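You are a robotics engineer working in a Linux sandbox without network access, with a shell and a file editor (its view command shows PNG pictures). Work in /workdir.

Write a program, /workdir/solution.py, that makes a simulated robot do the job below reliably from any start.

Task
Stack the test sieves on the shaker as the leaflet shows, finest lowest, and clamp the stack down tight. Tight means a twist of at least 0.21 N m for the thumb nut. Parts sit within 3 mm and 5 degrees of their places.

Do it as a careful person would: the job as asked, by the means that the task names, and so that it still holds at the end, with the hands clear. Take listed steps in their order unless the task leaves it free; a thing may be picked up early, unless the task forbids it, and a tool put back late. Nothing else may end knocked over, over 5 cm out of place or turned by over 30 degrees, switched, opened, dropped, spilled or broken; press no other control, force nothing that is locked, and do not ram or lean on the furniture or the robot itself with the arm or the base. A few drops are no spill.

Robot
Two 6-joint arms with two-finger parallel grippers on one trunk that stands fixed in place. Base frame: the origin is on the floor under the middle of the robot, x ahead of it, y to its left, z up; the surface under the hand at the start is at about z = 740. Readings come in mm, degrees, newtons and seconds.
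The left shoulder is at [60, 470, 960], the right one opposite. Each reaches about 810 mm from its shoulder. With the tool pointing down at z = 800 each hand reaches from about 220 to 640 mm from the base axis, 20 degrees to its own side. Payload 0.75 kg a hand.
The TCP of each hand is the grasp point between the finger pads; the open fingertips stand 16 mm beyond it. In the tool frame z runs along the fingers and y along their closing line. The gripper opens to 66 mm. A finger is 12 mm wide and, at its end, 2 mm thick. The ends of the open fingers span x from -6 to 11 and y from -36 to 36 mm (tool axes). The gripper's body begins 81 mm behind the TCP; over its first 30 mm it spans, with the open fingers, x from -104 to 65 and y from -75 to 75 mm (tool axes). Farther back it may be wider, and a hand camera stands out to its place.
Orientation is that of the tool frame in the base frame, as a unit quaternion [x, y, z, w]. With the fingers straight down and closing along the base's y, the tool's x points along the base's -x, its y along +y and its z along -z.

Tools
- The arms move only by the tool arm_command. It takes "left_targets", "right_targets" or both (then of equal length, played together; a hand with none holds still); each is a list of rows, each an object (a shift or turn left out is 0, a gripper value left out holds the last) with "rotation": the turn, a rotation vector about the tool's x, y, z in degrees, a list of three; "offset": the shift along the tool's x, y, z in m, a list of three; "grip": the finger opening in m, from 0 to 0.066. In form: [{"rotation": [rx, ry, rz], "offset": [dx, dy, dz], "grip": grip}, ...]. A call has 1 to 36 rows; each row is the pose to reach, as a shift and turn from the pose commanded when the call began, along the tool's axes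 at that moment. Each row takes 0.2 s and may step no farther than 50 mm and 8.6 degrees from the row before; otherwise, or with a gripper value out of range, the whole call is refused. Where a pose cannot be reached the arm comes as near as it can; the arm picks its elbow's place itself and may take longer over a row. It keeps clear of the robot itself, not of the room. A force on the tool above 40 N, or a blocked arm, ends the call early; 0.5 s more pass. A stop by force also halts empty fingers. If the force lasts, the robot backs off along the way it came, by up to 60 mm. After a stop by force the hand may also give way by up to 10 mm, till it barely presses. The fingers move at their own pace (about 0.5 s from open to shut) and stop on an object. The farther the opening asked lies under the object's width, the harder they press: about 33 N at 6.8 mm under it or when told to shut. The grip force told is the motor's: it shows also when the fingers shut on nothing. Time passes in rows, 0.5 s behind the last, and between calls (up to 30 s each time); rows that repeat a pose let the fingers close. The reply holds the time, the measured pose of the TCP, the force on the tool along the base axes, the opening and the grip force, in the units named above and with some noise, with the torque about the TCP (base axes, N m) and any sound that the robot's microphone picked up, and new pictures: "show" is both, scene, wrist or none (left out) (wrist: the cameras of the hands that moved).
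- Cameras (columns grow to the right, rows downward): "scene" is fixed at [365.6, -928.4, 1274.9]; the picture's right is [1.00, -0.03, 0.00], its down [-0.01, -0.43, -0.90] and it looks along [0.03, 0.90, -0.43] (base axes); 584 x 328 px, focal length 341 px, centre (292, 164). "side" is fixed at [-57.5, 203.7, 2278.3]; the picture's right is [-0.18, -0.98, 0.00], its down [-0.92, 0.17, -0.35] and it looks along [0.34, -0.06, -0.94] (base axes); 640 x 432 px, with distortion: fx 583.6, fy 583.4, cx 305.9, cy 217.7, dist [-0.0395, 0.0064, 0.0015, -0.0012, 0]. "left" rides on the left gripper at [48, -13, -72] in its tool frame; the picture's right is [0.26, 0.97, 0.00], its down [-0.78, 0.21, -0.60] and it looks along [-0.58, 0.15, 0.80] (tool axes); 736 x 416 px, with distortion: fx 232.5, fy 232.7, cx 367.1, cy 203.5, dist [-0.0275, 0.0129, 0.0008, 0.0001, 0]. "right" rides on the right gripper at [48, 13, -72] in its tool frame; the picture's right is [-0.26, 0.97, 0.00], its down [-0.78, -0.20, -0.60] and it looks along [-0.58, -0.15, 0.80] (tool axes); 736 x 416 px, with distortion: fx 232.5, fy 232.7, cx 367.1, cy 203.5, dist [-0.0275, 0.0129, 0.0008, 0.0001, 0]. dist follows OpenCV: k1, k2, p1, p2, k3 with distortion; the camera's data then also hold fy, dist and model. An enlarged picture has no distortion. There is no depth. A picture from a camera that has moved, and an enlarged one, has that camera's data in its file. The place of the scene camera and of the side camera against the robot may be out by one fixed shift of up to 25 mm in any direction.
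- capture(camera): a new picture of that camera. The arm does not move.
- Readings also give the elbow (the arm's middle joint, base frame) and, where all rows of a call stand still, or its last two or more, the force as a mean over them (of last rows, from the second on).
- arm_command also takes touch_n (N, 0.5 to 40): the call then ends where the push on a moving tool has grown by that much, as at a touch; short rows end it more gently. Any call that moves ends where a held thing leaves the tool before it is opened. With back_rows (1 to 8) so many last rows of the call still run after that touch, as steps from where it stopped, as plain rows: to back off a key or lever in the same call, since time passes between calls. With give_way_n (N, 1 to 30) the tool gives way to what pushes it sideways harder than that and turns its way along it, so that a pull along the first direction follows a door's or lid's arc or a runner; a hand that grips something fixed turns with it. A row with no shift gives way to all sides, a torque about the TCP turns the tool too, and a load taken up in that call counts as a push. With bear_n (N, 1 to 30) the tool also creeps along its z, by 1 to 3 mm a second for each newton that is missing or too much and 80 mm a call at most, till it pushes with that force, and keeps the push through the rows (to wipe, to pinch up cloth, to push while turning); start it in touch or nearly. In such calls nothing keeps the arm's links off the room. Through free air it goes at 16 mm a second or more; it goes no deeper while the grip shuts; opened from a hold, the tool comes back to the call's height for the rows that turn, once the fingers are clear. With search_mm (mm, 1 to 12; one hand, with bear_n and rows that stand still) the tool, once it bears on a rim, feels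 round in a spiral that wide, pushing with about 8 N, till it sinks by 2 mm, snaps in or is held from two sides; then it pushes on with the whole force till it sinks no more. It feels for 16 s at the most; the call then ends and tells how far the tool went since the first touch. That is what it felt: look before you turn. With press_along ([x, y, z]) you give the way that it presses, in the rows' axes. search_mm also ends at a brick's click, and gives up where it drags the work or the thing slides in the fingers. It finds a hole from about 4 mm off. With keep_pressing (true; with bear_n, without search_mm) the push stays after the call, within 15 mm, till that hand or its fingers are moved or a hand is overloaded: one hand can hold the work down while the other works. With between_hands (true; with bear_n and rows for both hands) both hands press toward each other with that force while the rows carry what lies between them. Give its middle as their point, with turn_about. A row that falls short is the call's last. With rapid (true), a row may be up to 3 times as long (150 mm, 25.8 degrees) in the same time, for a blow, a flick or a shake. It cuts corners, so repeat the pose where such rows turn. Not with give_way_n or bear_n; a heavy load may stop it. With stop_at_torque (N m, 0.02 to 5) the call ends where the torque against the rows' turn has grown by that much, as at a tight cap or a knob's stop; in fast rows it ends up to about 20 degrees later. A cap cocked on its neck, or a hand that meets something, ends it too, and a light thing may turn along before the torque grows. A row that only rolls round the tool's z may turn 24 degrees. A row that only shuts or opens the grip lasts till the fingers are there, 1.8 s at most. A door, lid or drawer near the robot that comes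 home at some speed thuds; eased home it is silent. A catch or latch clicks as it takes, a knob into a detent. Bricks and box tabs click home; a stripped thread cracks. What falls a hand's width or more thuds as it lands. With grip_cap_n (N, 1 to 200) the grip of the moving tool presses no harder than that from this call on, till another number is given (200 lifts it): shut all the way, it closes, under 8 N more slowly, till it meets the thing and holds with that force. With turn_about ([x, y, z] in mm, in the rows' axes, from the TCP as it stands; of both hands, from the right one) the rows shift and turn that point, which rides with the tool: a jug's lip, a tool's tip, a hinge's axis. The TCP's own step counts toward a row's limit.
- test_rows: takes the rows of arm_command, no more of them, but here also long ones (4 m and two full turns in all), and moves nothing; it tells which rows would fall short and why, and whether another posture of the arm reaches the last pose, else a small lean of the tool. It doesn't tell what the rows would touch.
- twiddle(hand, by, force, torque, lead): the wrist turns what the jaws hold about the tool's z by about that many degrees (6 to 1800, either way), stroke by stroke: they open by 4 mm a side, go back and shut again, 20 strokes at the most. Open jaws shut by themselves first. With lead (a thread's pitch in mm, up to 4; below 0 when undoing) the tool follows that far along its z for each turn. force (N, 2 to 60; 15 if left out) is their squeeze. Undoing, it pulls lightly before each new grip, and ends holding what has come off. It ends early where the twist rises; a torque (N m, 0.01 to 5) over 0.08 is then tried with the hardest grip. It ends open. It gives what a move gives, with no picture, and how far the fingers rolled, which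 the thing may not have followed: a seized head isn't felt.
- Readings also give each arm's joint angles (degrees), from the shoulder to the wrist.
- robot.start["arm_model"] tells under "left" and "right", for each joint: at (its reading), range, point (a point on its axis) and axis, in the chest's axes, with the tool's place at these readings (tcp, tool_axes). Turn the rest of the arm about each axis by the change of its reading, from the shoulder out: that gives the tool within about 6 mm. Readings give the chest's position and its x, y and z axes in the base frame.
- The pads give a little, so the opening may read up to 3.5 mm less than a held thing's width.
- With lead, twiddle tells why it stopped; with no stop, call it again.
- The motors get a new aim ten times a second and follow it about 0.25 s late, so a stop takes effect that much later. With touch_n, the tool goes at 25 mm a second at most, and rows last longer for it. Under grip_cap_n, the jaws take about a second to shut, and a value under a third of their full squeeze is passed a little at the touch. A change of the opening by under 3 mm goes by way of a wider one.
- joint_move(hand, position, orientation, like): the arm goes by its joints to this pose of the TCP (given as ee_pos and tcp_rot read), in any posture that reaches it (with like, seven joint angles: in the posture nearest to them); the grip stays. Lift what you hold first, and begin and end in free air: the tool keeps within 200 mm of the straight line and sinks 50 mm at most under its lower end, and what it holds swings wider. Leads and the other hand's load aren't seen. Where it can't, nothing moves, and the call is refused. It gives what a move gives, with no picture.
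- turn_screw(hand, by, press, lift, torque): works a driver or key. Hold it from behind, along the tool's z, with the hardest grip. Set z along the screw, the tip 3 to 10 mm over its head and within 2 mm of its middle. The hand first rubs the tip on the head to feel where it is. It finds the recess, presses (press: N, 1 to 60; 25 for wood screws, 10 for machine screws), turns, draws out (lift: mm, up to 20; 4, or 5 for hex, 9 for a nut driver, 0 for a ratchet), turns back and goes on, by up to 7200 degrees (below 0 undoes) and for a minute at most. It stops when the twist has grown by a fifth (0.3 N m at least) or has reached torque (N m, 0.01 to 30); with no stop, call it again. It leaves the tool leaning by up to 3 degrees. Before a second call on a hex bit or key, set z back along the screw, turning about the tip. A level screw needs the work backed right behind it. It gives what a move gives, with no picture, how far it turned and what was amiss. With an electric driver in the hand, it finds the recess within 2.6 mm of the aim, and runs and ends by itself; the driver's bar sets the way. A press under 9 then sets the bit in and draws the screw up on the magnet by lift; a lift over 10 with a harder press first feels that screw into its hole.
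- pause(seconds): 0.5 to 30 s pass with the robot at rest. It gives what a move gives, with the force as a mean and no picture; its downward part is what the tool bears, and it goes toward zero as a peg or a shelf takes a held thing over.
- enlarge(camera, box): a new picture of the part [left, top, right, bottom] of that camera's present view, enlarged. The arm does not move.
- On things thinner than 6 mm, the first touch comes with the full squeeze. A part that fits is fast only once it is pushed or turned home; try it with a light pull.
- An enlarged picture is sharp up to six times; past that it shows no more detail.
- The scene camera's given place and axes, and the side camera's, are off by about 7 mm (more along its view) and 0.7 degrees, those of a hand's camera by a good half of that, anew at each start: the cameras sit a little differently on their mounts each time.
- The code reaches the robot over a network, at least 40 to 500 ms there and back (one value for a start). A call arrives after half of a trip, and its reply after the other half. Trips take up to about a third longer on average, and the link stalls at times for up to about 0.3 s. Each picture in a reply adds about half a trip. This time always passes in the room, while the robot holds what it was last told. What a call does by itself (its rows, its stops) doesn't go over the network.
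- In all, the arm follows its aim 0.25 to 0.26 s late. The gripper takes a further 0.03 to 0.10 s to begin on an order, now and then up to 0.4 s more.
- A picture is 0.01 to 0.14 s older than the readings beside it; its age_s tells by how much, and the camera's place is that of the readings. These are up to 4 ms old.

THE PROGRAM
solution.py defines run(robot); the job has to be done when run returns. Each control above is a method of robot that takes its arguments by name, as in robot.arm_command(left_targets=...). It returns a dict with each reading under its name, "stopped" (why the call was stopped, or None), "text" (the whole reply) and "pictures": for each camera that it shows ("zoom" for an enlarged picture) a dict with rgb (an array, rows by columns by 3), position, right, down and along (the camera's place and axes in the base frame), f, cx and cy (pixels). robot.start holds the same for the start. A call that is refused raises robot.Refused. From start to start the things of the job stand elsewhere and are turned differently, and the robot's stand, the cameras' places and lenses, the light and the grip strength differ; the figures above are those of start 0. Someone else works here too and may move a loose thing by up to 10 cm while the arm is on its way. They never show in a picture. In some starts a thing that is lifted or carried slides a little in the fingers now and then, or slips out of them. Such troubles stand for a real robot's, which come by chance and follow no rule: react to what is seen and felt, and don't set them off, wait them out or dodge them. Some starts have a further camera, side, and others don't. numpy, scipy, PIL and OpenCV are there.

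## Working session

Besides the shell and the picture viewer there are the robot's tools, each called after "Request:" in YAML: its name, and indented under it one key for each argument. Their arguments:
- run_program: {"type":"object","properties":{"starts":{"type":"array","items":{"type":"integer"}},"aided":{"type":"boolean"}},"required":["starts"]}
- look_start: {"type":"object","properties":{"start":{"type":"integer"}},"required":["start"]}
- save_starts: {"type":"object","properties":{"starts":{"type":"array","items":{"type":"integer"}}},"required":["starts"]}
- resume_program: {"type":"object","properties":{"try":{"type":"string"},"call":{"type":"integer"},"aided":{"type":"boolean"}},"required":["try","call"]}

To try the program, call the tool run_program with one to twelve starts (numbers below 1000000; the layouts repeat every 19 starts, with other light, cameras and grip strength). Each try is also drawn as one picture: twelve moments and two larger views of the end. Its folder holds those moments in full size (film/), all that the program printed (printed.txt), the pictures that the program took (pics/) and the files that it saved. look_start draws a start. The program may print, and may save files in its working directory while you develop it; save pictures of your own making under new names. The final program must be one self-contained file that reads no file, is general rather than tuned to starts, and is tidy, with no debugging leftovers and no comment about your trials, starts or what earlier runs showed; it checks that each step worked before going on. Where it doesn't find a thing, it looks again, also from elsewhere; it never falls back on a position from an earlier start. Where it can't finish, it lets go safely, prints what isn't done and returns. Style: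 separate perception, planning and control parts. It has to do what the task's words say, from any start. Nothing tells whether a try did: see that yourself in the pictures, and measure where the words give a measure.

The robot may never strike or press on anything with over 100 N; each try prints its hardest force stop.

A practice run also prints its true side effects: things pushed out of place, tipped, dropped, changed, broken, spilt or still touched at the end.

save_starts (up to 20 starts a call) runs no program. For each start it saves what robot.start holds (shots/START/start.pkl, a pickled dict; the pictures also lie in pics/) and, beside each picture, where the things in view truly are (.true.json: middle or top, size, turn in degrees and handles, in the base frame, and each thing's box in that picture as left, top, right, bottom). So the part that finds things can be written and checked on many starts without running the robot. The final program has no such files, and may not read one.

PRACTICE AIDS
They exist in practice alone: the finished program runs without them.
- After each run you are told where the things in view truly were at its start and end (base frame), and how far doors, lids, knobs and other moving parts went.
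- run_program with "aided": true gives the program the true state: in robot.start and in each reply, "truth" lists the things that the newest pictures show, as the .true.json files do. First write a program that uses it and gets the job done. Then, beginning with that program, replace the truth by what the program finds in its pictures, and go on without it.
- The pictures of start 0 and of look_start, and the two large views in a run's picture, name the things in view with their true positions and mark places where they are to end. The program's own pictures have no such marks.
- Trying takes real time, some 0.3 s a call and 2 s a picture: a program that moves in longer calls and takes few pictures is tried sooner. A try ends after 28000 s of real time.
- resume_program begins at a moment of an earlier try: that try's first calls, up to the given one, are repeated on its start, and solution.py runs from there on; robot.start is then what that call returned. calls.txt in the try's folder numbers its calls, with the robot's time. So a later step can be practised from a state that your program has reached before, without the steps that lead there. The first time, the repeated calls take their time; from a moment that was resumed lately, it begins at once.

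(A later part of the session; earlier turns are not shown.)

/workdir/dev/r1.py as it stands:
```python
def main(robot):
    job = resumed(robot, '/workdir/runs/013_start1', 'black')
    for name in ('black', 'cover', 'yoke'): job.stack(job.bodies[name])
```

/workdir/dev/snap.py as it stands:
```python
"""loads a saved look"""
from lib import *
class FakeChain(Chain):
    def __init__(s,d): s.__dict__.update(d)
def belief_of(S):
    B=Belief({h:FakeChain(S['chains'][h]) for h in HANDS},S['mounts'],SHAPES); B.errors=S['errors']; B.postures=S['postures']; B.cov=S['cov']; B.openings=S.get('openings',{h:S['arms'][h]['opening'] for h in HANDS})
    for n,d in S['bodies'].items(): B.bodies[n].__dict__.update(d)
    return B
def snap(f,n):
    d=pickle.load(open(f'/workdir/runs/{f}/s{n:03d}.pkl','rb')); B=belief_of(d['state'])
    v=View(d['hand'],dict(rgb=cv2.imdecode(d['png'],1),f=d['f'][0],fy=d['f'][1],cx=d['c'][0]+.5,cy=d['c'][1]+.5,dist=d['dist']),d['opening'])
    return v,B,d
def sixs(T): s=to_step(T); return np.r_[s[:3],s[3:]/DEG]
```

```bash
cd /workdir; cat dev/spy.py; for s in 104 111 108; do echo == $s; grep -E "MOVE|HOOK|DRAG|SLIDE|CENTRE|TROUBLE|REFUSED|REPLY|LOWER|FEEL|rests|GAP|TWIST|END|Error" runs/041_start$s/log.txt | cut -c1-200 | head -70; done
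```

```text
# ---- development harness
import pickle, time, traceback, os, sys
np.set_printoptions(precision=2, suppress=True, linewidth=200)
LOG = open('log.txt', 'w'); G = dict(calls=0, view=None, n=0, job=None, t=0.0, truth=None, moves=[])
def log(*a): print('[%d %.0fs]' % (G['calls'], G['t']), *a, file=LOG, flush=True)
def sixs(T): s = to_step(T); return np.r_[s[:3], s[3:] / DEG]
class Spy:
    def __init__(self, robot): self.r = robot; self.start = robot.start; self.Refused = robot.Refused
    def __getattr__(self, name):
        f = getattr(self.r, name)
        def call(**k):
            try: r = f(**k)
            except self.Refused as e: log('REFUSED', name, e); raise
            G['calls'] += 1; G['t'] = r.get('time', G['t']); G['last'] = r
            if r.get('truth'): G['truth'] = r['truth']
            if name not in ('capture', 'enlarge'):
                G['moves'].append((G['calls'], name, k, {a: b for a, b in r.items() if a not in ('pictures', 'truth')}))
                extra = [l for l in r['text'].splitlines() if not l.startswith(('time', 'left_', 'right_', 'chest', 'left joints allow', 'right joints allow'))]
                if r.get('stopped') or extra: log('   REPLY', name, r.get('stopped'), extra)
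            return r
        return call
def state(job):
    B = job.belief
    return dict(errors={h: B.errors[h].copy() for h in HANDS}, postures=dict(B.postures), openings=dict(B.openings), cov=B.cov.copy(), mounts=B.mounts,
                chains={h: dict(B.chains[h].__dict__) for h in HANDS},
                bodies={n: {k: v for k, v in b.__dict__.items() if k != 'shape'} for n, b in B.bodies.items()},
                arms={h: {k: (v.name if k == 'load' and v else v) for k, v in a.__dict__.items() if k not in ('robot', 'belief', 'chain')} for h, a in job.arms.items()},
                job={k: v for k, v in job.__dict__.items() if isinstance(v, (set, dict, list, int, float, tuple)) and k not in ('bodies', 'arms')}, calls=G['calls'])
def flush_view():
    v = G['view']
    if v is None: return
    im = np.ascontiguousarray(((v.rgb[:, :, ::-1] / 255.) ** .7 * 255).astype(np.uint8))
    for P, col in v.marks:
        for u in v.project(P):
            if abs(u).max() < 1e4: x, y = int(round(u[0])), int(round(u[1])); cv2.rectangle(im, (x, y), (x + 1, y), col, -1)
    cv2.putText(im, str(v.n), (4, 16), 0, .6, (0, 255, 255), 2)
    cv2.imwrite('o%03d.jpg' % v.n, im); G['view'] = None
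def hook(cls, name):
    def deco(f):
        old = getattr(cls, name); setattr(cls, name, lambda self, *a, **k: f(old, self, *a, **k))
    return deco
@hook(Eyes, 'picture')
def _(old, self, hand, box=None):
    flush_view(); v = old(self, hand, box); G['n'] += 1; v.n = G['n']; v.marks = []; G['view'] = v
    pickle.dump(dict(hand=hand, png=cv2.imencode('.png', v.rgb)[1], f=v.focal, c=v.centre, dist=v.dist, opening=v.opening, state=state(G['job']), truth=G['truth']), open('s%03d.pkl' % v.n, 'wb'))
    log('  look', v.n, hand, None if box is None else np.round(box)); return v
@hook(Scene, 'match')
def _(old, self, view, body, *a, **k):
    m = old(self, view, body, *a, **k); G['m'] = m; return m
@hook(Scene, 'track')
def _(old, self, view, body, *a, **k):
    ok = old(self, view, body, *a, **k); m = G['m']; sh = m.share
    log('    track', body.name if m.shape is body.shape else 'stud', 'OK' if ok else 'FAIL', 'sup %.2f sh %.2f sc %.2f' % (m.support, sh, m.score), sixs(inv(m.expected) @ m.pose))
    if hasattr(view, 'marks') and np.isfinite(m.score): view.marks.append((carry(m.pose, m._visible(m.pose)[:, :3]), (0, 255, 0) if ok else (0, 0, 255)))
    return ok
@hook(Scene, 'adopt')
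def _(old, self, view, name, pose, m):
    old(self, view, name, pose, m); log('    adopt', name, self.bodies[name].pose[:3, 3], 'sc %.2f' % m.score)
    if hasattr(view, 'marks'): view.marks.append((carry(m.pose, m._visible(m.pose)[:, :3]), (255, 255, 0)))
D6 = np.array([1, 1, 1, DEG, DEG, DEG])
@hook(Arm, 'dock')
def _(old, self, goal, spot, angle):
    m0 = self.miss(goal, spot); old(self, goal, spot, angle); log('  dock', m0 / D6, '->', self.miss(goal, spot) / D6)
@hook(Planner, 'move')
def _(old, self, body, *a):
    t = time.process_time(); m = old(self, body, *a)
    if not m: return log('NOMOVE', body.name)
    g = m.grip
    log('MOVE', body.name, 'label' if body.label_known else '', g.hand, 'twist %.0f lean %.0f spin %.0f turn %.0f cost %.1f' % (g.twist / DEG, g.lean / DEG, g.spin / DEG, wrap(m.turn) / DEG, m.cost), None if m.spot is None else m.spot[:2, 3], '%.1fs' % (time.process_time() - t)); return m
@hook(Arm, 'sink')
def _(old, self, depth, *a, **k):
    spot = np.array([3, 0, 9.]) if self.load is None else carry(self.load.pose, np.array([0, 0, -self.load.shape.height])); goal = shift(z=-depth) @ self.tool()
    old(self, depth, *a, **k); log('  sink %.1f' % depth, self.miss(goal, spot) / D6, 'F', self.wrench, 'w', self.opening)
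@hook(Arm, 'feel_down')
def _(old, self):
    a = self.tool(); old(self); log('  FEEL', (self.tool() - a)[:3, 3])
@hook(Job, 'lower')
def _(old, self, arm, goal):
    ok = old(self, arm, goal); log(' LOWER', arm.load.name, ok); return ok
@hook(Job, 'release')
def _(old, self, arm, rest, spread):
    body = arm.load; log(' release', body.name, sixs(inv(rest) @ self.belief.place(body))); ok = old(self, arm, rest, spread); log(' rests', ok, sixs(inv(rest) @ body.pose)); return ok
for _n in ('pick', 'insert', 'set_down', 'inspect', 'survey', 'park', 'stack', 'screw', 'tighten', 'watcher', 'move_away', 'hook_out', 'rake_out'):
    def _h(old, self, *a, _n=_n, **k):
        if _n in ('stack', 'screw', 'hook_out', 'rake_out'): pickle.dump(state(self), open('mark_%s%d.pkl' % (_n, G['calls']), 'wb'))
        if _n not in ('survey', 'inspect'): log(' ' + _n, *[getattr(x, 'name', getattr(x, 'hand', x if isinstance(x, str) else '')) for x in a])
        r = old(self, *a, **k)
        if _n == 'tighten': log(' TWIST', r)
        return r
    hook(Job, _n)(_h)
@hook(Job, 'persist')
def _(old, self, step, *a, **k):
    def logged(*a):
        try: return step(*a)
        except Exception as e: log('TROUBLE', repr(e)); raise
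    return old(self, logged, *a, **k)
@hook(Job, 'recover')
def _(old, self):
    try: old(self)
    except Exception as e: log('TROUBLE in recover', repr(e)); raise
@hook(Job, 'centre')
def _(old, self, arm):
    off = lambda: (inv(self.shaker.pose) @ self.belief.place(arm.load))[:3, 3]
    a, n = off(), G['calls']; old(self, arm); log(' CENTRE', a, '->', off(), G['calls'] - n)
@hook(Planner, 'hooking')
def _(old, self, body, *a):
    g, p = r = old(self, body, *a); log('HOOK', body.name, g and (g.hand, 'lean %.0f spin %.0f' % (g.lean / DEG, g.spin / DEG)), p); return r
@hook(Planner, 'raking')
def _(old, self, yoke, body):
    t = time.process_time(); r = old(self, yoke, body); log('DRAG', body.pose[:3, 3], np.array(r[0]) / DEG, r[1], 'held', (inv(Fingers.pinch) @ yoke.pose)[:3, 0], (inv(yoke.pose) @ Fingers.pinch)[:3, 3], '%.1fs' % (time.process_time() - t)); return r
@hook(Arm, 'slide')
def _(old, self, way, stride):
    goal = shift(*way) @ self.tool(); old(self, way, stride)
    if norm(way[:2]) > 1: log('  SLIDE', way, self.miss(goal, np.array([3, 0, 9.])) / D6, self.wrench)
@hook(Job, 'gap_under')
def _(old, self, arm, nut):
    g = old(self, arm, nut); log(' GAP %.2f' % g, sixs(inv(self.seat(nut)) @ nut.pose)); return g
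@hook(Job, 'swing')
def _(old, self, arm, nut, grips, *a, **k):
    old(self, arm, nut, grips, *a, **k); log('  swing %.0f lean %.0f' % (grips[-1].spin / DEG, grips[-1].lean / DEG), arm.miss(grips[-1].tool(nut.pose), Fingers.pinch[:3, 3]) / D6, arm.wrench, arm.opening)
@hook(Job, '__init__')
def _(old, self, robot):
    G['job'] = self; old(self, robot)
def restore(job, S):
    B = job.belief; B.errors = S['errors']; B.postures = S['postures']; B.openings = S.get('openings', B.openings); B.cov = S['cov']; B.mounts = S['mounts']
    for n, d in S['bodies'].items(): B.bodies[n].__dict__.update(d)
    for h, d in S['arms'].items():
        job.arms[h].__dict__.update(d); job.arms[h].load = B.bodies[d['load']] if d['load'] else None
    job.__dict__.update(S['job']); G['calls'] = S['calls']
    if job.shaker.pose is not None: job.planner.fence()
def resumed(robot, folder, mark):
    robot.start = pickle.load(open(folder + '/start.pkl', 'rb')); job = Job(robot); restore(job, pickle.load(open('%s/mark_%s.pkl' % (folder, mark), 'rb'))); return job
_run = run; main = _run
def run(robot):
    spy = Spy(robot); t = time.process_time()
    try: main(spy)
    except Exception: log(traceback.format_exc()); print(traceback.format_exc()[-600:])
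    finally:
        flush_view(); pickle.dump(G['moves'], open('moves.pkl', 'wb')); pickle.dump(spy.start, open('start.pkl', 'wb')); log('END cpu %.0f' % (time.process_time() - t))
        if G['job']: pickle.dump(state(G['job']), open('mark_end.pkl', 'wb'))
== 104
[16 32s] MOVE pan  left twist 90 lean 0 spin 255 turn -75 cost 1.4 None 0.1s
[37 63s]  LOWER pan True
[40 65s]  rests True [ 0.45  0.59 -0.46  0.4   0.27  0.  ]
[40 65s] MOVE purple label right twist -90 lean 42 spin 210 turn -75 cost 5.0 None 0.1s
[67 104s]  LOWER purple True
[68 104s]  CENTRE [ 0.93 -1.6  42.47] -> [ 0.51  0.66 44.02] 1
[71 107s]  rests True [0.03 1.08 0.04 0.07 0.03 0.  ]
[76 122s] MOVE blue  left twist 90 lean 0 spin 210 turn -30 cost 1.3 None 0.1s
[109 154s]  LOWER blue True
[109 154s]  CENTRE [-0.37 -0.61 60.57] -> [-0.37 -0.61 60.57] 0
[112 157s]  rests True [ 0.45  0.2  -0.06  0.38  0.11 -0.  ]
[115 166s] MOVE green label right twist -90 lean 42 spin 354 turn 141 cost 5.0 None 0.0s
[137 197s]  LOWER green True
[138 198s]  CENTRE [ 1.21 -0.15 78.39] -> [-0.15  0.22 80.2 ] 1
[141 201s]  rests True [ 0.04 -0.49  0.15 -0.13  0.06  0.  ]
[141 201s] MOVE yellow label left twist 90 lean 0 spin 318 turn -124 cost 1.0 None 0.0s
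[152 228s]    REPLY arm_command stopped in row 31 (left hand): the held thing left the tool; the commanded pose is now the measured one ['stopped in row 31 (left hand): the held thing left the tool; t
[152 228s] TROUBLE Stopped('the left arm stopped: stopped in row 31 (left hand): the held thing left the tool; the commanded pose is now the measured one')
[239 365s] TROUBLE Trouble('the yellow is not to be seen')
[323 501s] TROUBLE Trouble('the yellow is not to be seen')
[407 632s] TROUBLE Trouble('the yellow is not to be seen')
[491 764s] TROUBLE Trouble('the yellow is not to be seen')
[575 899s] TROUBLE Trouble('the yellow is not to be seen')
[659 1033s] TROUBLE Trouble('the yellow is not to be seen')
[743 1168s] TROUBLE Trouble('the yellow is not to be seen')
[745 1172s] END cpu 211
== 111
[18 35s] MOVE pan  left twist 90 lean -20 spin 345 turn 150 cost 2.0 None 0.4s
[38 69s]  LOWER pan True
[41 71s]  rests True [ 0.05 -0.54  0.48 -0.41 -0.11  0.  ]
[46 85s] MOVE purple label right twist -90 lean 28 spin 456 turn 39 cost 3.3 None 0.1s
[72 111s]  LOWER purple True
[72 111s]  CENTRE [ 0.39 -0.09 42.92] -> [ 0.39 -0.09 42.92] 0
[75 114s]  rests True [-0.61 -0.09  0.16  0.07  0.01 -0.  ]
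[80 127s] MOVE blue  left twist -90 lean -10 spin 60 turn 135 cost 1.7 None 0.1s
[102 152s]  LOWER blue True
[102 152s]  CENTRE [ 0.45  0.2  60.53] -> [ 0.45  0.2  60.53] 0
[105 154s]  rests True [ 0.51  0.37 -0.18 -1.14 -0.53  0.  ]
[108 164s] MOVE green label right twist -90 lean -45 spin 604 turn 11 cost 5.6 None 0.0s
[124 186s] TROUBLE Trouble('the green does not reach its place as it lies in the fingers')
[134 196s]  rests True [-1.13 -2.61 -0.   -0.   -0.   -0.01]
[134 196s] MOVE green label left twist 90 lean 14 spin 527 turn 28 cost 1.5 None 0.0s
[161 229s]  LOWER green False
[179 243s]  LOWER green True
[179 243s]  CENTRE [-0.54 -0.15 78.31] -> [-0.54 -0.15 78.31] 0
[182 246s]  rests True [ 0.85  0.86  0.08  0.06  0.2  -0.  ]
[182 246s] MOVE yellow label left twist -90 lean -10 spin 467 turn 73 cost 1.3 None 0.0s
[207 280s]  LOWER yellow True
[210 283s]  CENTRE [-1.31 -1.46 96.43] -> [-0.53 -0.66 96.95] 3
[213 285s]  rests True [ 0.34 -0.37 -0.17  0.57 -0.29  0.  ]
[213 285s] MOVE orange label right twist 90 lean -35 spin 305 turn 175 cost 3.7 None 0.0s
[241 321s]  LOWER orange False
[251 328s]  LOWER orange False
[262 337s]  LOWER orange False
[275 349s]  LOWER orange True
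[276 349s]  CENTRE [ -0.57  -0.86 113.84] -> [  0.1   -0.02 113.87] 1
[279 352s]  rests True [-1.26 -0.35 -0.24 -0.71 -0.26  0.  ]
[285 369s] MOVE red label left twist -90 lean -10 spin 471 turn 69 cost 1.4 None 0.1s
[316 402s]  LOWER red False
[330 412s]  LOWER red True
[330 412s]  CENTRE [  0.28  -0.39 132.27] -> [  0.28  -0.39 132.27] 0
[333 414s]  rests True [-0.   -0.22 -0.08  0.37 -0.39  0.  ]
[333 414s] MOVE black label right twist -90 lean 42 spin 169 turn -49 cost 4.6 None 0.0s
[360 453s]  LOWER black True
[362 454s]  CENTRE [  1.66  -1.07 150.34] -> [  0.22  -0.48 150.1 ] 2
[365 457s]  rests True [ 0.43 -0.26 -0.3  -0.09  0.06  0.  ]
[365 457s] MOVE cover  left twist 0 lean 24 spin 45 turn -75 cost 2.0 None 0.1s
[376 476s]    REPLY arm_command stopped in row 9 (left hand): the held thing left the tool; the commanded pose is now the measured one ['stopped in row 9 (left hand): the held thing left the tool; the
[376 476s] TROUBLE Stopped('the left arm stopped: stopped in row 9 (left hand): the held thing left the tool; the commanded pose is now the measured one')
[386 489s] MOVE cover  left twist 0 lean 24 spin 60 turn -90 cost 2.0 None 0.2s
[396 504s]    REPLY arm_command stopped in row 16 (left hand): the held thing left the tool; the commanded pose is now the measured one ['heard: thud', 'stopped in row 16 (left hand): the held thing l
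[396 504s] TROUBLE Stopped('the left arm stopped: stopped in row 16 (left hand): the held thing left the tool; the commanded pose is now the measured one')
[483 624s] TROUBLE Trouble('the cover is not to be seen')
[567 741s] TROUBLE Trouble('the cover is not to be seen')
[651 863s] TROUBLE Trouble('the cover is not to be seen')
[735 982s] TROUBLE Trouble('the cover is not to be seen')
[819 1104s] TROUBLE Trouble('the cover is not to be seen')
[903 1226s] TROUBLE Trouble('the cover is not to be seen')
[905 1230s] END cpu 213
== 108
[42 70s] MOVE pan  left twist 90 lean -35 spin 210 turn -90 cost 2.6 None 0.7s
[72 104s]  LOWER pan True
[75 106s]  rests True [ 0.47  0.22  0.06 -1.12 -0.36 -0.  ]
[75 106s] MOVE purple label right twist -90 lean 35 spin 155 turn -20 cost 6.7 None 0.0s
[103 140s]  LOWER purple True
[104 141s]  CENTRE [ 1.   -0.44 42.87] -> [ 0.24 -0.78 42.8 ] 1
[107 144s]  rests True [ 0.31 -0.43 -0.1  -0.06 -0.03 -0.  ]
[107 144s] MOVE blue label left twist 90 lean 28 spin 261 turn -21 cost 2.4 None 0.1s
[128 170s]  LOWER blue True
[129 171s]  CENTRE [-0.34 -1.05 60.23] -> [-0.66 -0.42 60.19] 1
[132 173s]  rests True [-0.48  0.23  0.2   0.03 -0.18 -0.  ]
[132 173s] MOVE green label right twist -90 lean 35 spin 410 turn 86 cost 4.7 None 0.0s
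[162 209s]  LOWER green True
[162 209s]  CENTRE [ 0.21 -0.47 79.16] -> [ 0.21 -0.47 79.16] 0
[165 212s]  rests True [-0.68  0.31  0.13  0.11  0.08  0.  ]
[165 212s] MOVE yellow label left twist 90 lean 21 spin 209 turn -13 cost 2.4 None 0.0s
[203 255s]  LOWER yellow True
[203 255s]  CENTRE [ 0.06 -0.82 95.85] -> [ 0.06 -0.82 95.85] 0
[206 257s]  rests True [-0.15 -0.9   0.44 -0.08 -0.15 -0.  ]
[206 257s] MOVE orange label right twist -90 lean 35 spin 323 turn 172 cost 6.4 None 0.0s
[226 290s]  LOWER orange True
[226 290s]  CENTRE [  0.33  -0.47 115.04] -> [  0.33  -0.47 115.04] 0
[229 292s]  rests True [-0.33 -0.01  0.14  0.04  0.05  0.  ]
[229 292s] MOVE red label left twist -90 lean -20 spin 472 turn 83 cost 2.2 None 0.0s
[252 321s]  LOWER red True
[255 323s]  CENTRE [ -0.46  -2.21 131.36] -> [  0.85   0.68 137.88] 3
[258 325s]  rests True [ 1.14  0.26 -0.7   1.23 -1.26  0.01]
[258 325s] MOVE black label right twist 90 lean -45 spin 137 turn 58 cost 8.3 [ 357.46 -130.78] 2.7s
[276 356s]  rests True [-1.06 -0.46  0.   -0.    0.   -0.  ]
[276 356s] MOVE black label left twist 90 lean 28 spin 210 turn -15 cost 2.4 None 0.0s
[299 385s]  LOWER black True
[302 387s]  CENTRE [ -1.35  -1.91 149.24] -> [ -0.06   0.05 149.98] 3
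[305 390s]  rests True [-0.15  0.15 -0.12  0.04  0.13  0.  ]
[305 390s] MOVE cover  left twist 0 lean 30 spin 300 turn 0 cost 2.6 None 0.2s
[329 418s]  LOWER cover True
[332 421s]  CENTRE [ -0.58  -0.96 170.84] -> [ -1.09  -0.42 172.46] 3
[335 423s]  rests True [-0.3  -0.18 -0.63 -0.28 -0.22  0.  ]
[335 423s] MOVE yoke  right twist 0 lean 8 spin 83 turn 7 cost 10.7 [357.32  56.26] 1.6s
[355 452s]  rests True [ 1.   -2.03  0.01  0.   -0.    0.52]
[355 452s] MOVE yoke  left twist 0 lean -46 spin 91 turn -1 cost 9.0 None 0.0s
[388 494s]    REPLY arm_command stopped in row 2 (left hand): it sank and bears again, or is held from two sides; the commanded pose is now the measured one ['the left tool went since the first touch:
[389 495s]   FEEL [  1.55   0.37 -20.8 ]
[392 498s]  LOWER yoke False
[401 507s]  LOWER yoke True
[404 509s]  rests True [-0.03  0.1   0.63  0.43  0.54  0.13]
[404 509s] MOVE second nut  right twist 0 lean 30 spin 15 turn 30 cost 2.7 None 0.3s
[433 552s]    REPLY arm_command stopped in row 2 (right hand): it sank and bears again, or is held from two sides; the commanded pose is now the measured one ['the right tool went since the first touc
[434 553s]   FEEL [-3.06  0.33 -5.37]
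[435 554s]  LOWER second nut True
[438 556s]  rests True [ 0.09  0.09  0.47  0.2  -0.27  0.  ]
[441 563s]  GAP 8.75 [ 0.04  0.12  1.25  0.01 -0.   29.45]
[470 622s]  GAP 7.15 [ 0.02  0.13 -0.35  0.01  0.   29.45]
[495 678s]  GAP 5.49 [ 0.01  0.14 -2.01  0.02  0.   29.45]
[520 734s]  GAP 3.77 [ 0.    0.14 -3.73  0.03  0.   29.45]
[545 789s]  GAP 2.18 [-0.    0.14 -5.32  0.03  0.   29.45]
[559 820s]    REPLY arm_command stopped in row 5 (right hand): the torque grew by the amount asked; the commanded pose is now the measured one ['stopped in row 5 (right hand): the torque grew by the a
[563 823s]  GAP 1.36 [-0.01  0.14 -6.14  0.04 -0.   29.45]
[585 843s]  TWIST 0.42000000000000004
[586 845s] MOVE first nut  left twist 0 lean 24 spin 300 turn 15 cost 1.3 None 0.1s
[611 875s]  LOWER first nut True
[614 877s]  rests True [ 0.08  0.2  -0.19  0.25  0.01  0.  ]
[617 885s]  GAP 7.81 [ 0.02  0.26  0.31  0.   -0.   11.48]
[636 929s]  GAP 6.28 [-0.01  0.27 -1.22  0.   -0.   11.48]
[653 969s]  GAP 4.72 [-0.04  0.27 -2.78  0.   -0.01 11.48]
[670 1009s]  GAP 3.19 [-0.05  0.26 -4.31  0.   -0.01 11.48]
[687 1050s]  GAP 1.65 [-0.07  0.24 -5.85  0.   -0.01 11.48]
[701 1088s]    REPLY arm_command stopped in row 14 (left hand): the torque grew by the amount asked; the commanded pose is now the measured one ['stopped in row 14 (left hand): the torque grew by the 
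[705 1094s]  GAP 0.22 [-0.08  0.23 -7.28  0.   -0.01 11.48]
[727 1114s]  TWIST 0.37
[730 1120s] END cpu 91
```

```bash
cd /workdir; ls runs/041_start104 | grep -v "^[os][0-9]" ; ls runs/041_start104/film; sed -n '/^\[141 201s\] MOVE/,/^\[175/p' runs/041_start104/log.txt | cut -c1-220 | head -60; echo; sed -n '/^\[365 457s\] MOVE/,/^\[410/p' runs/041_start111/log.txt | cut -c1-220 | head -90
```

```text
calls.txt
film
film.png
log.txt
mark_end.pkl
mark_stack112.pkl
mark_stack141.pkl
mark_stack156.pkl
mark_stack16.pkl
mark_stack239.pkl
mark_stack323.pkl
mark_stack40.pkl
mark_stack407.pkl
mark_stack491.pkl
mark_stack575.pkl
mark_stack659.pkl
mark_stack71.pkl
moves.pkl
pics
printed.txt
solution.py
start.pkl
00_0s.png
01_40s.png
02_90s.png
03_128s.png
04_187s.png
05_271s.png
06_423s.png
07_587s.png
08_727s.png
09_853s.png
10_1054s.png
11_1172s.png
[141 201s] MOVE yellow label left twist 90 lean 0 spin 318 turn -124 cost 1.0 None 0.0s
[141 201s]  pick yellow left
[141 201s]  park right
[144 212s]   look 35 left [233.  30. 626. 252.]
[144 212s]     track yellow OK sup 0.99 sh 0.78 sc 0.73 [-0.47  0.67 -0.25 -0.08 -0.25  0.02]
[146 214s]   dock [  0.88   0.02 -28.93   0.04  -0.15   0.19] -> [-0.95 -1.33  1.19  0.2   0.18 -0.19]
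[147 214s]   look 36 left [230.  33. 672. 283.]
[147 214s]     track yellow OK sup 0.96 sh 0.73 sc 0.73 [ 0.06  0.36 -0.47 -0.18 -0.17 -0.01]
[148 216s]   sink 14.6 [-1.5  -1.39 -1.57 -0.3   0.4  -0.45] F [ 1.4  -0.4   3.3  -0.04  0.09 -0.03] w 20.5
[151 218s]   look 37 left [245.  44. 686. 294.]
[151 218s]     track yellow OK sup 1.00 sh 0.50 sc 0.79 [ 0.71 -5.1   0.19 -0.09 -0.18 -2.9 ]
[151 218s]  insert left 
[152 228s]    REPLY arm_command stopped in row 31 (left hand): the held thing left the tool; the commanded pose is now the measured one ['stopped in row 31 (left hand): the held thing left the tool; the commanded pose is
[152 228s] TROUBLE Stopped('the left arm stopped: stopped in row 31 (left hand): the held thing left the tool; the commanded pose is now the measured one')
[154 228s]   look 38 left [237.  54. 678. 303.]
[154 228s]     track yellow FAIL sup 0.44 sh 0.52 sc 0.25 [  0.28   1.06  -9.11 -22.09   1.92  -0.56]
[156 232s]  stack yellow
[158 236s]   look 39 left [160   0 576 235]
[158 236s]     track shaker OK sup 0.98 sh 0.81 sc 0.73 [-1.06 -0.06  0.35  0.01  0.25  0.1 ]
[160 238s]   look 40 left [160   0 576 235]
[160 238s]     track first nut OK sup 1.00 sh 1.00 sc 0.65 [ 0.72 -0.39 -0.25 -0.05 -0.09 -0.  ]
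[160 238s]     track second nut OK sup 0.92 sh 1.00 sc 0.65 [-0.21 -0.28  0.11 -0.02  0.01 -0.03]
[162 242s]   look 41 left [160   0 576 235]
[162 242s]     track red OK sup 0.84 sh 1.00 sc 0.70 [-0.24 -0.02  0.39  0.06  0.07 -0.03]
[164 245s]   look 42 left [160   0 576 235]
[164 245s]     track cover OK sup 0.97 sh 1.00 sc 0.74 [ 0.26  0.19 -0.26  0.01 -0.04  0.01]
[164 245s]  park left
[167 250s]   look 43 right [160   0 576 235]
[167 250s]     track yoke OK sup 1.00 sh 1.00 sc 0.87 [ 0.48 -0.77 -0.73 -0.01 -0.1   0.13]
[169 252s]   look 44 right [160   0 576 235]
[169 252s]     track black OK sup 0.89 sh 1.00 sc 0.65 [-0.7   0.01  0.02 -0.03 -0.01 -0.06]
[171 255s]   look 45 right [160   0 576 235]
[171 255s]     track shaker OK sup 0.95 sh 0.22 sc 0.75 [-1.39  0.08 -0.6   0.01  0.16 -0.02]
[171 255s]     track second nut OK sup 0.96 sh 1.00 sc 0.69 [ 1.14 -0.02 -0.37 -0.05 -0.08  0.06]
[171 255s]     track first nut OK sup 0.98 sh 1.00 sc 0.80 [ 1.05  0.83  0.53  0.09  0.09 -0.21]
[173 257s]   look 46 right [160   0 576 235]
[173 257s]     track shaker OK sup 0.96 sh 0.49 sc 0.72 [-0.58 -1.49  0.33 -0.03  0.07  0.01]
[173 257s]  park right
[176 264s]   look 47 left [160   0 576 235]
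[176 264s]     track shaker OK sup 0.93 sh 0.51 sc 0.69 [-0.6   1.47 -0.33  0.2  -0.03  0.05]
[176 264s]     track cover OK sup 0.92 sh 1.00 sc 0.65 [ 0.93 -1.18 -1.06 -0.07 -0.02 -0.07]
[178 266s]   look 48 left [160   0 576 235]
[178 266s]     track shaker OK sup 0.94 sh 0.25 sc 0.70 [-0.61  0.5  -0.1  -0.01  0.07  0.05]
[178 266s]     track red OK sup 0.90 sh 1.00 sc 0.73 [ 0.73 -0.12  0.31  0.06 -0.02 -0.07]
[178 266s]     track first nut OK sup 0.97 sh 1.00 sc 0.69 [ 0.41 -0.24 -0.11  0.01 -0.01  0.03]
[178 266s]     track cover OK sup 0.96 sh 1.00 sc 0.67 [-0.07  0.07  0.63  0.08 -0.05  0.01]
[178 266s]  park left
[181 271s]   look 49 right [160   0 576 235]
[183 273s]   look 50 right [160   0 576 235]
[183 273s]     track yoke OK sup 1.00 sh 1.00 sc 0.79 [ 1.25  0.17 -0.08  0.02 -0.19  0.08]
[183 273s]  park right
[186 278s]   look 51 left [160   0 576 235]
[186 278s]     track cover OK sup 0.92 sh 0.96 sc 0.63 [ 0.49 -0.19 -0.52 -0.07 -0.03 -0.03]
[188 281s]   look 52 left [160   0 576 235]
[188 281s]     track shaker OK sup 0.97 sh 0.58 sc 0.81 [ 1.08 -0.28  0.4   0.04 -0.18  0.08]
[188 281s]     track red OK sup 0.91 sh 1.00 sc 0.67 [ 0.33  0.69  0.26 -0.01 -0.03  0.09]
[188 281s]     track black OK sup 0.93 sh 1.00 sc 0.63 [-0.23  0.58  0.23 -0.02  0.05 -0.04]
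[188 281s]     track cover OK sup 0.94 sh 0.93 sc 0.62 [ 0.24 -0.08 -0.27 -0.02  0.01 -0.02]
[190 285s]   look 53 left [160   0 576 235]
[192 288s]   look 54 left [160   0 576 235]

[365 457s] MOVE cover  left twist 0 lean 24 spin 45 turn -75 cost 2.0 None 0.1s
[365 457s]  pick cover left
[365 457s]  park right
[368 466s]   look 87 left [162.   0. 604. 250.]
[368 466s]     track cover OK sup 0.92 sh 0.94 sc 0.61 [-0.21  0.57 -0.18  0.08  0.01  0.01]
[370 468s]   dock [ -1.21  -0.11 -28.94   0.34   0.12  -0.1 ] -> [-0.12  0.51  0.16 -0.18  0.14 -0.2 ]
[371 468s]   look 88 left [156.   0. 598. 250.]
[371 468s]     track cover OK sup 0.75 sh 0.97 sc 0.52 [ 0.06 -0.1   0.14 -0.05 -0.01 -0.01]
[372 468s]   sink 16.9 [ 0.62  1.65  0.92  0.34 -0.12  0.34] F [ 1.5  -0.1   3.1   0.03  0.07  0.02] w 43.5
[375 471s]   look 89 left [152.   0. 594. 250.]
[375 471s]     track cover OK sup 0.90 sh 0.65 sc 0.60 [ 0.49 -0.5  -0.8  -1.04  0.87  0.  ]
[375 471s]  insert left 
[376 476s]    REPLY arm_command stopped in row 9 (left hand): the held thing left the tool; the commanded pose is now the measured one ['stopped in row 9 (left hand): the held thing left the tool; the commanded pose is n
[376 476s] TROUBLE Stopped('the left arm stopped: stopped in row 9 (left hand): the held thing left the tool; the commanded pose is now the measured one')
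[378 477s]   look 90 left [151.   0. 593. 250.]
[380 479s]  stack cover
[382 483s]   look 91 left [160   0 576 235]
[382 483s]     track shaker OK sup 0.96 sh 0.69 sc 0.75 [0.32 0.53 0.04 0.12 0.12 0.21]
[384 485s]   look 92 left [160   0 576 235]
[384 485s]     track second nut OK sup 0.94 sh 1.00 sc 0.59 [-0.15 -0.47 -0.13 -0.05  0.    0.  ]
[384 485s]     track first nut OK sup 0.88 sh 1.00 sc 0.59 [-0.14  0.21 -0.36  0.04  0.01 -0.02]
[386 489s]   look 93 left [160   0 576 235]
[386 489s]     adopt cover [384.89 452.75 767.  ] sc 0.82
[386 489s] MOVE cover  left twist 0 lean 24 spin 60 turn -90 cost 2.0 None 0.2s
[386 489s]  pick cover left
[388 494s]   look 94 left [164.   0. 606. 250.]
[388 494s]     track cover OK sup 0.95 sh 0.95 sc 0.60 [ 0.16  0.97 -0.5   0.03 -0.02  0.  ]
[390 495s]   dock [ -1.83   0.08 -29.47   0.15  -0.03  -0.1 ] -> [ 0.12  0.59  0.69  0.21  0.37 -0.23]
[391 495s]   look 95 left [156.   0. 597. 250.]
[391 495s]     track cover OK sup 0.85 sh 0.97 sc 0.56 [-0.07  0.05  0.31 -0.05 -0.02  0.  ]
[392 496s]   sink 16.6 [ 0.84  1.65  1.02  0.17 -0.18  0.37] F [ 1.9  -0.9   3.2   0.04  0.08  0.02] w 44.1
[395 498s]   look 96 left [148.   0. 590. 250.]
[395 498s]     track cover OK sup 0.87 sh 0.64 sc 0.60 [-0.82  0.39 -1.18 -1.36  0.61  0.01]
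[395 498s]  insert left 
[396 504s]    REPLY arm_command stopped in row 16 (left hand): the held thing left the tool; the commanded pose is now the measured one ['heard: thud', 'stopped in row 16 (left hand): the held thing left the tool; the co
[396 504s] TROUBLE Stopped('the left arm stopped: stopped in row 16 (left hand): the held thing left the tool; the commanded pose is now the measured one')
[398 505s]   look 97 left [151.   0. 592. 250.]
[400 508s]  stack cover
[402 510s]   look 98 left [160   0 576 235]
[402 510s]     track shaker OK sup 0.96 sh 0.71 sc 0.75 [-0.6   1.14  0.02  0.13  0.19  0.16]
[404 512s]   look 99 left [160   0 576 235]
[404 512s]     track second nut OK sup 0.92 sh 1.00 sc 0.57 [ 0.29 -0.51 -0.11 -0.06 -0.05  0.  ]
[404 512s]     track first nut OK sup 0.88 sh 1.00 sc 0.58 [-0.    0.19 -0.33  0.04  0.   -0.  ]
[406 516s]   look 100 left [160   0 576 235]
[408 518s]   look 101 left [160   0 576 235]
[408 518s]  park left
[411 522s]   look 102 right [160   0 576 235]
[411 522s]     track shaker OK sup 0.99 sh 0.30 sc 0.72 [-0.3  -0.85 -0.62 -0.04  0.08 -0.08]
[413 524s]   look 103 right [160   0 576 235]
[413 524s]     track yoke OK sup 1.00 sh 1.00 sc 0.89 [-0.18  0.   -0.21  0.02  0.02 -0.01]
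[415 527s]   look 104 right [160   0 576 235]
[415 527s]     track shaker OK sup 0.99 sh 0.28 sc 0.78 [-0.89  0.44 -0.07  0.2   0.19 -0.19]
[415 527s]     track first nut OK sup 0.86 sh 1.00 sc 0.56 [ 1.03 -0.03 -0.58 -0.05 -0.12  0.07]
[415 527s]     track second nut OK sup 0.95 sh 1.00 sc 0.71 [ 0.59  0.4  -0.09  0.02 -0.01 -0.07]
[417 529s]   look 105 right [160   0 576 235]
[417 529s]     track shaker OK sup 0.99 sh 0.50 sc 0.75 [ 0.4   0.76  0.5   0.03  0.02 -0.31]
[417 529s]     track yoke OK sup 1.00 sh 0.99 sc 0.89 [-0.98 -0.84  0.6  -0.04  0.05  0.06]
[417 529s]  park right
[420 535s]   look 106 left [160   0 576 235]
[420 535s]     track shaker OK sup 0.97 sh 0.43 sc 0.71 [ 0.38  2.01 -0.36  0.21 -0.09  0.09]
[422 537s]   look 107 left [160   0 576 235]
[422 537s]     track shaker OK sup 0.94 sh 0.23 sc 0.72 [-1.98  0.42 -1.03  0.06  0.22 -0.06]
[422 537s]     track second nut OK sup 0.92 sh 1.00 sc 0.64 [ 0.21 -1.28  0.15 -0.1   0.09  0.11]
[422 537s]     track first nut OK sup 0.93 sh 0.89 sc 0.68 [ 0.09 -0.56  0.22 -0.06  0.04  0.05]
[422 537s]  park left
[425 541s]   look 108 right [160   0 576 235]
[425 541s]     track yoke OK sup 1.00 sh 1.00 sc 0.88 [-0.16 -0.32 -0.41  0.    0.01  0.  ]
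[427 544s]   look 109 right [160   0 576 235]
[427 544s]  park right
[430 549s]   look 110 left [160   0 576 235]
[432 551s]   look 111 left [160   0 576 235]
[432 551s]     track shaker OK sup 0.98 sh 0.59 sc 0.75 [-0.6   1.28 -0.7   0.18  0.12  0.02]
[434 555s]   look 112 left [160   0 576 235]
[436 557s]   look 113 left [160   0 576 235]
[436 557s]  park left
[439 562s]   look 114 right [160   0 576 235]
[441 564s]   look 115 right [160   0 576 235]
[441 564s]     track yoke OK sup 1.00 sh 1.00 sc 0.89 [-0.18 -0.16 -0.7   0.02 -0.05 -0.06]
[443 566s]   look 116 right [160   0 576 235]
[443 566s]     track shaker OK sup 1.00 sh 0.46 sc 0.80 [ 0.96  1.02 -0.13 -0.11 -0.1   0.08]
[445 568s]   look 117 right [160   0 576 235]
[445 568s]     track yoke OK sup 1.00 sh 1.00 sc 0.89 [-1.21  0.66 -0.01  0.05  0.05 -0.1 ]
[445 568s]  park right
[448 574s]   look 118 left [160   0 576 235]
[450 577s]   look 119 left [160   0 576 235]
[450 577s]  park left
[453 581s]   look 120 right [160   0 576 235]
[455 583s]   look 121 right [160   0 576 235]
[455 583s]     track yoke OK sup 1.00 sh 1.00 sc 0.89 [ 0.25  0.2  -0.37  0.04 -0.05  0.  ]
[455 583s]  park right
```

```bash
cd /workdir; cat tmp/r1.py; python - <<'E'
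import cv2, numpy as np
a=[cv2.imread('runs/041_start104/o038.jpg'),cv2.imread('runs/041_start104/o039.jpg'),cv2.imread('runs/041_start111/o098.jpg'),cv2.imread('runs/041_start111/o099.jpg')]
print([x.shape for x in a])
a=[cv2.resize(x,(736,416)) for x in a]
cv2.imwrite('tmp/a.png',np.vstack([np.hstack(a[:2]),np.hstack(a[2:])]))
E
```

```text
import sys; sys.path.insert(0,'/workdir/dev')
from snap import *
f=sys.argv[1]; ims=[]
for n in map(int,sys.argv[2:]):
    v,B,d=snap(f,n); a=((v.rgb[:,:,::-1]/255.)**.7*255).astype(np.uint8); b=cv2.imread(f'/workdir/runs/{f}/o{n:03d}.jpg')
    ims.append(np.hstack([a,b]))
cv2.imwrite('/workdir/tmp/a.png',np.vstack(ims))
[(416, 736, 3), (416, 736, 3), (416, 736, 3), (416, 736, 3)]
```

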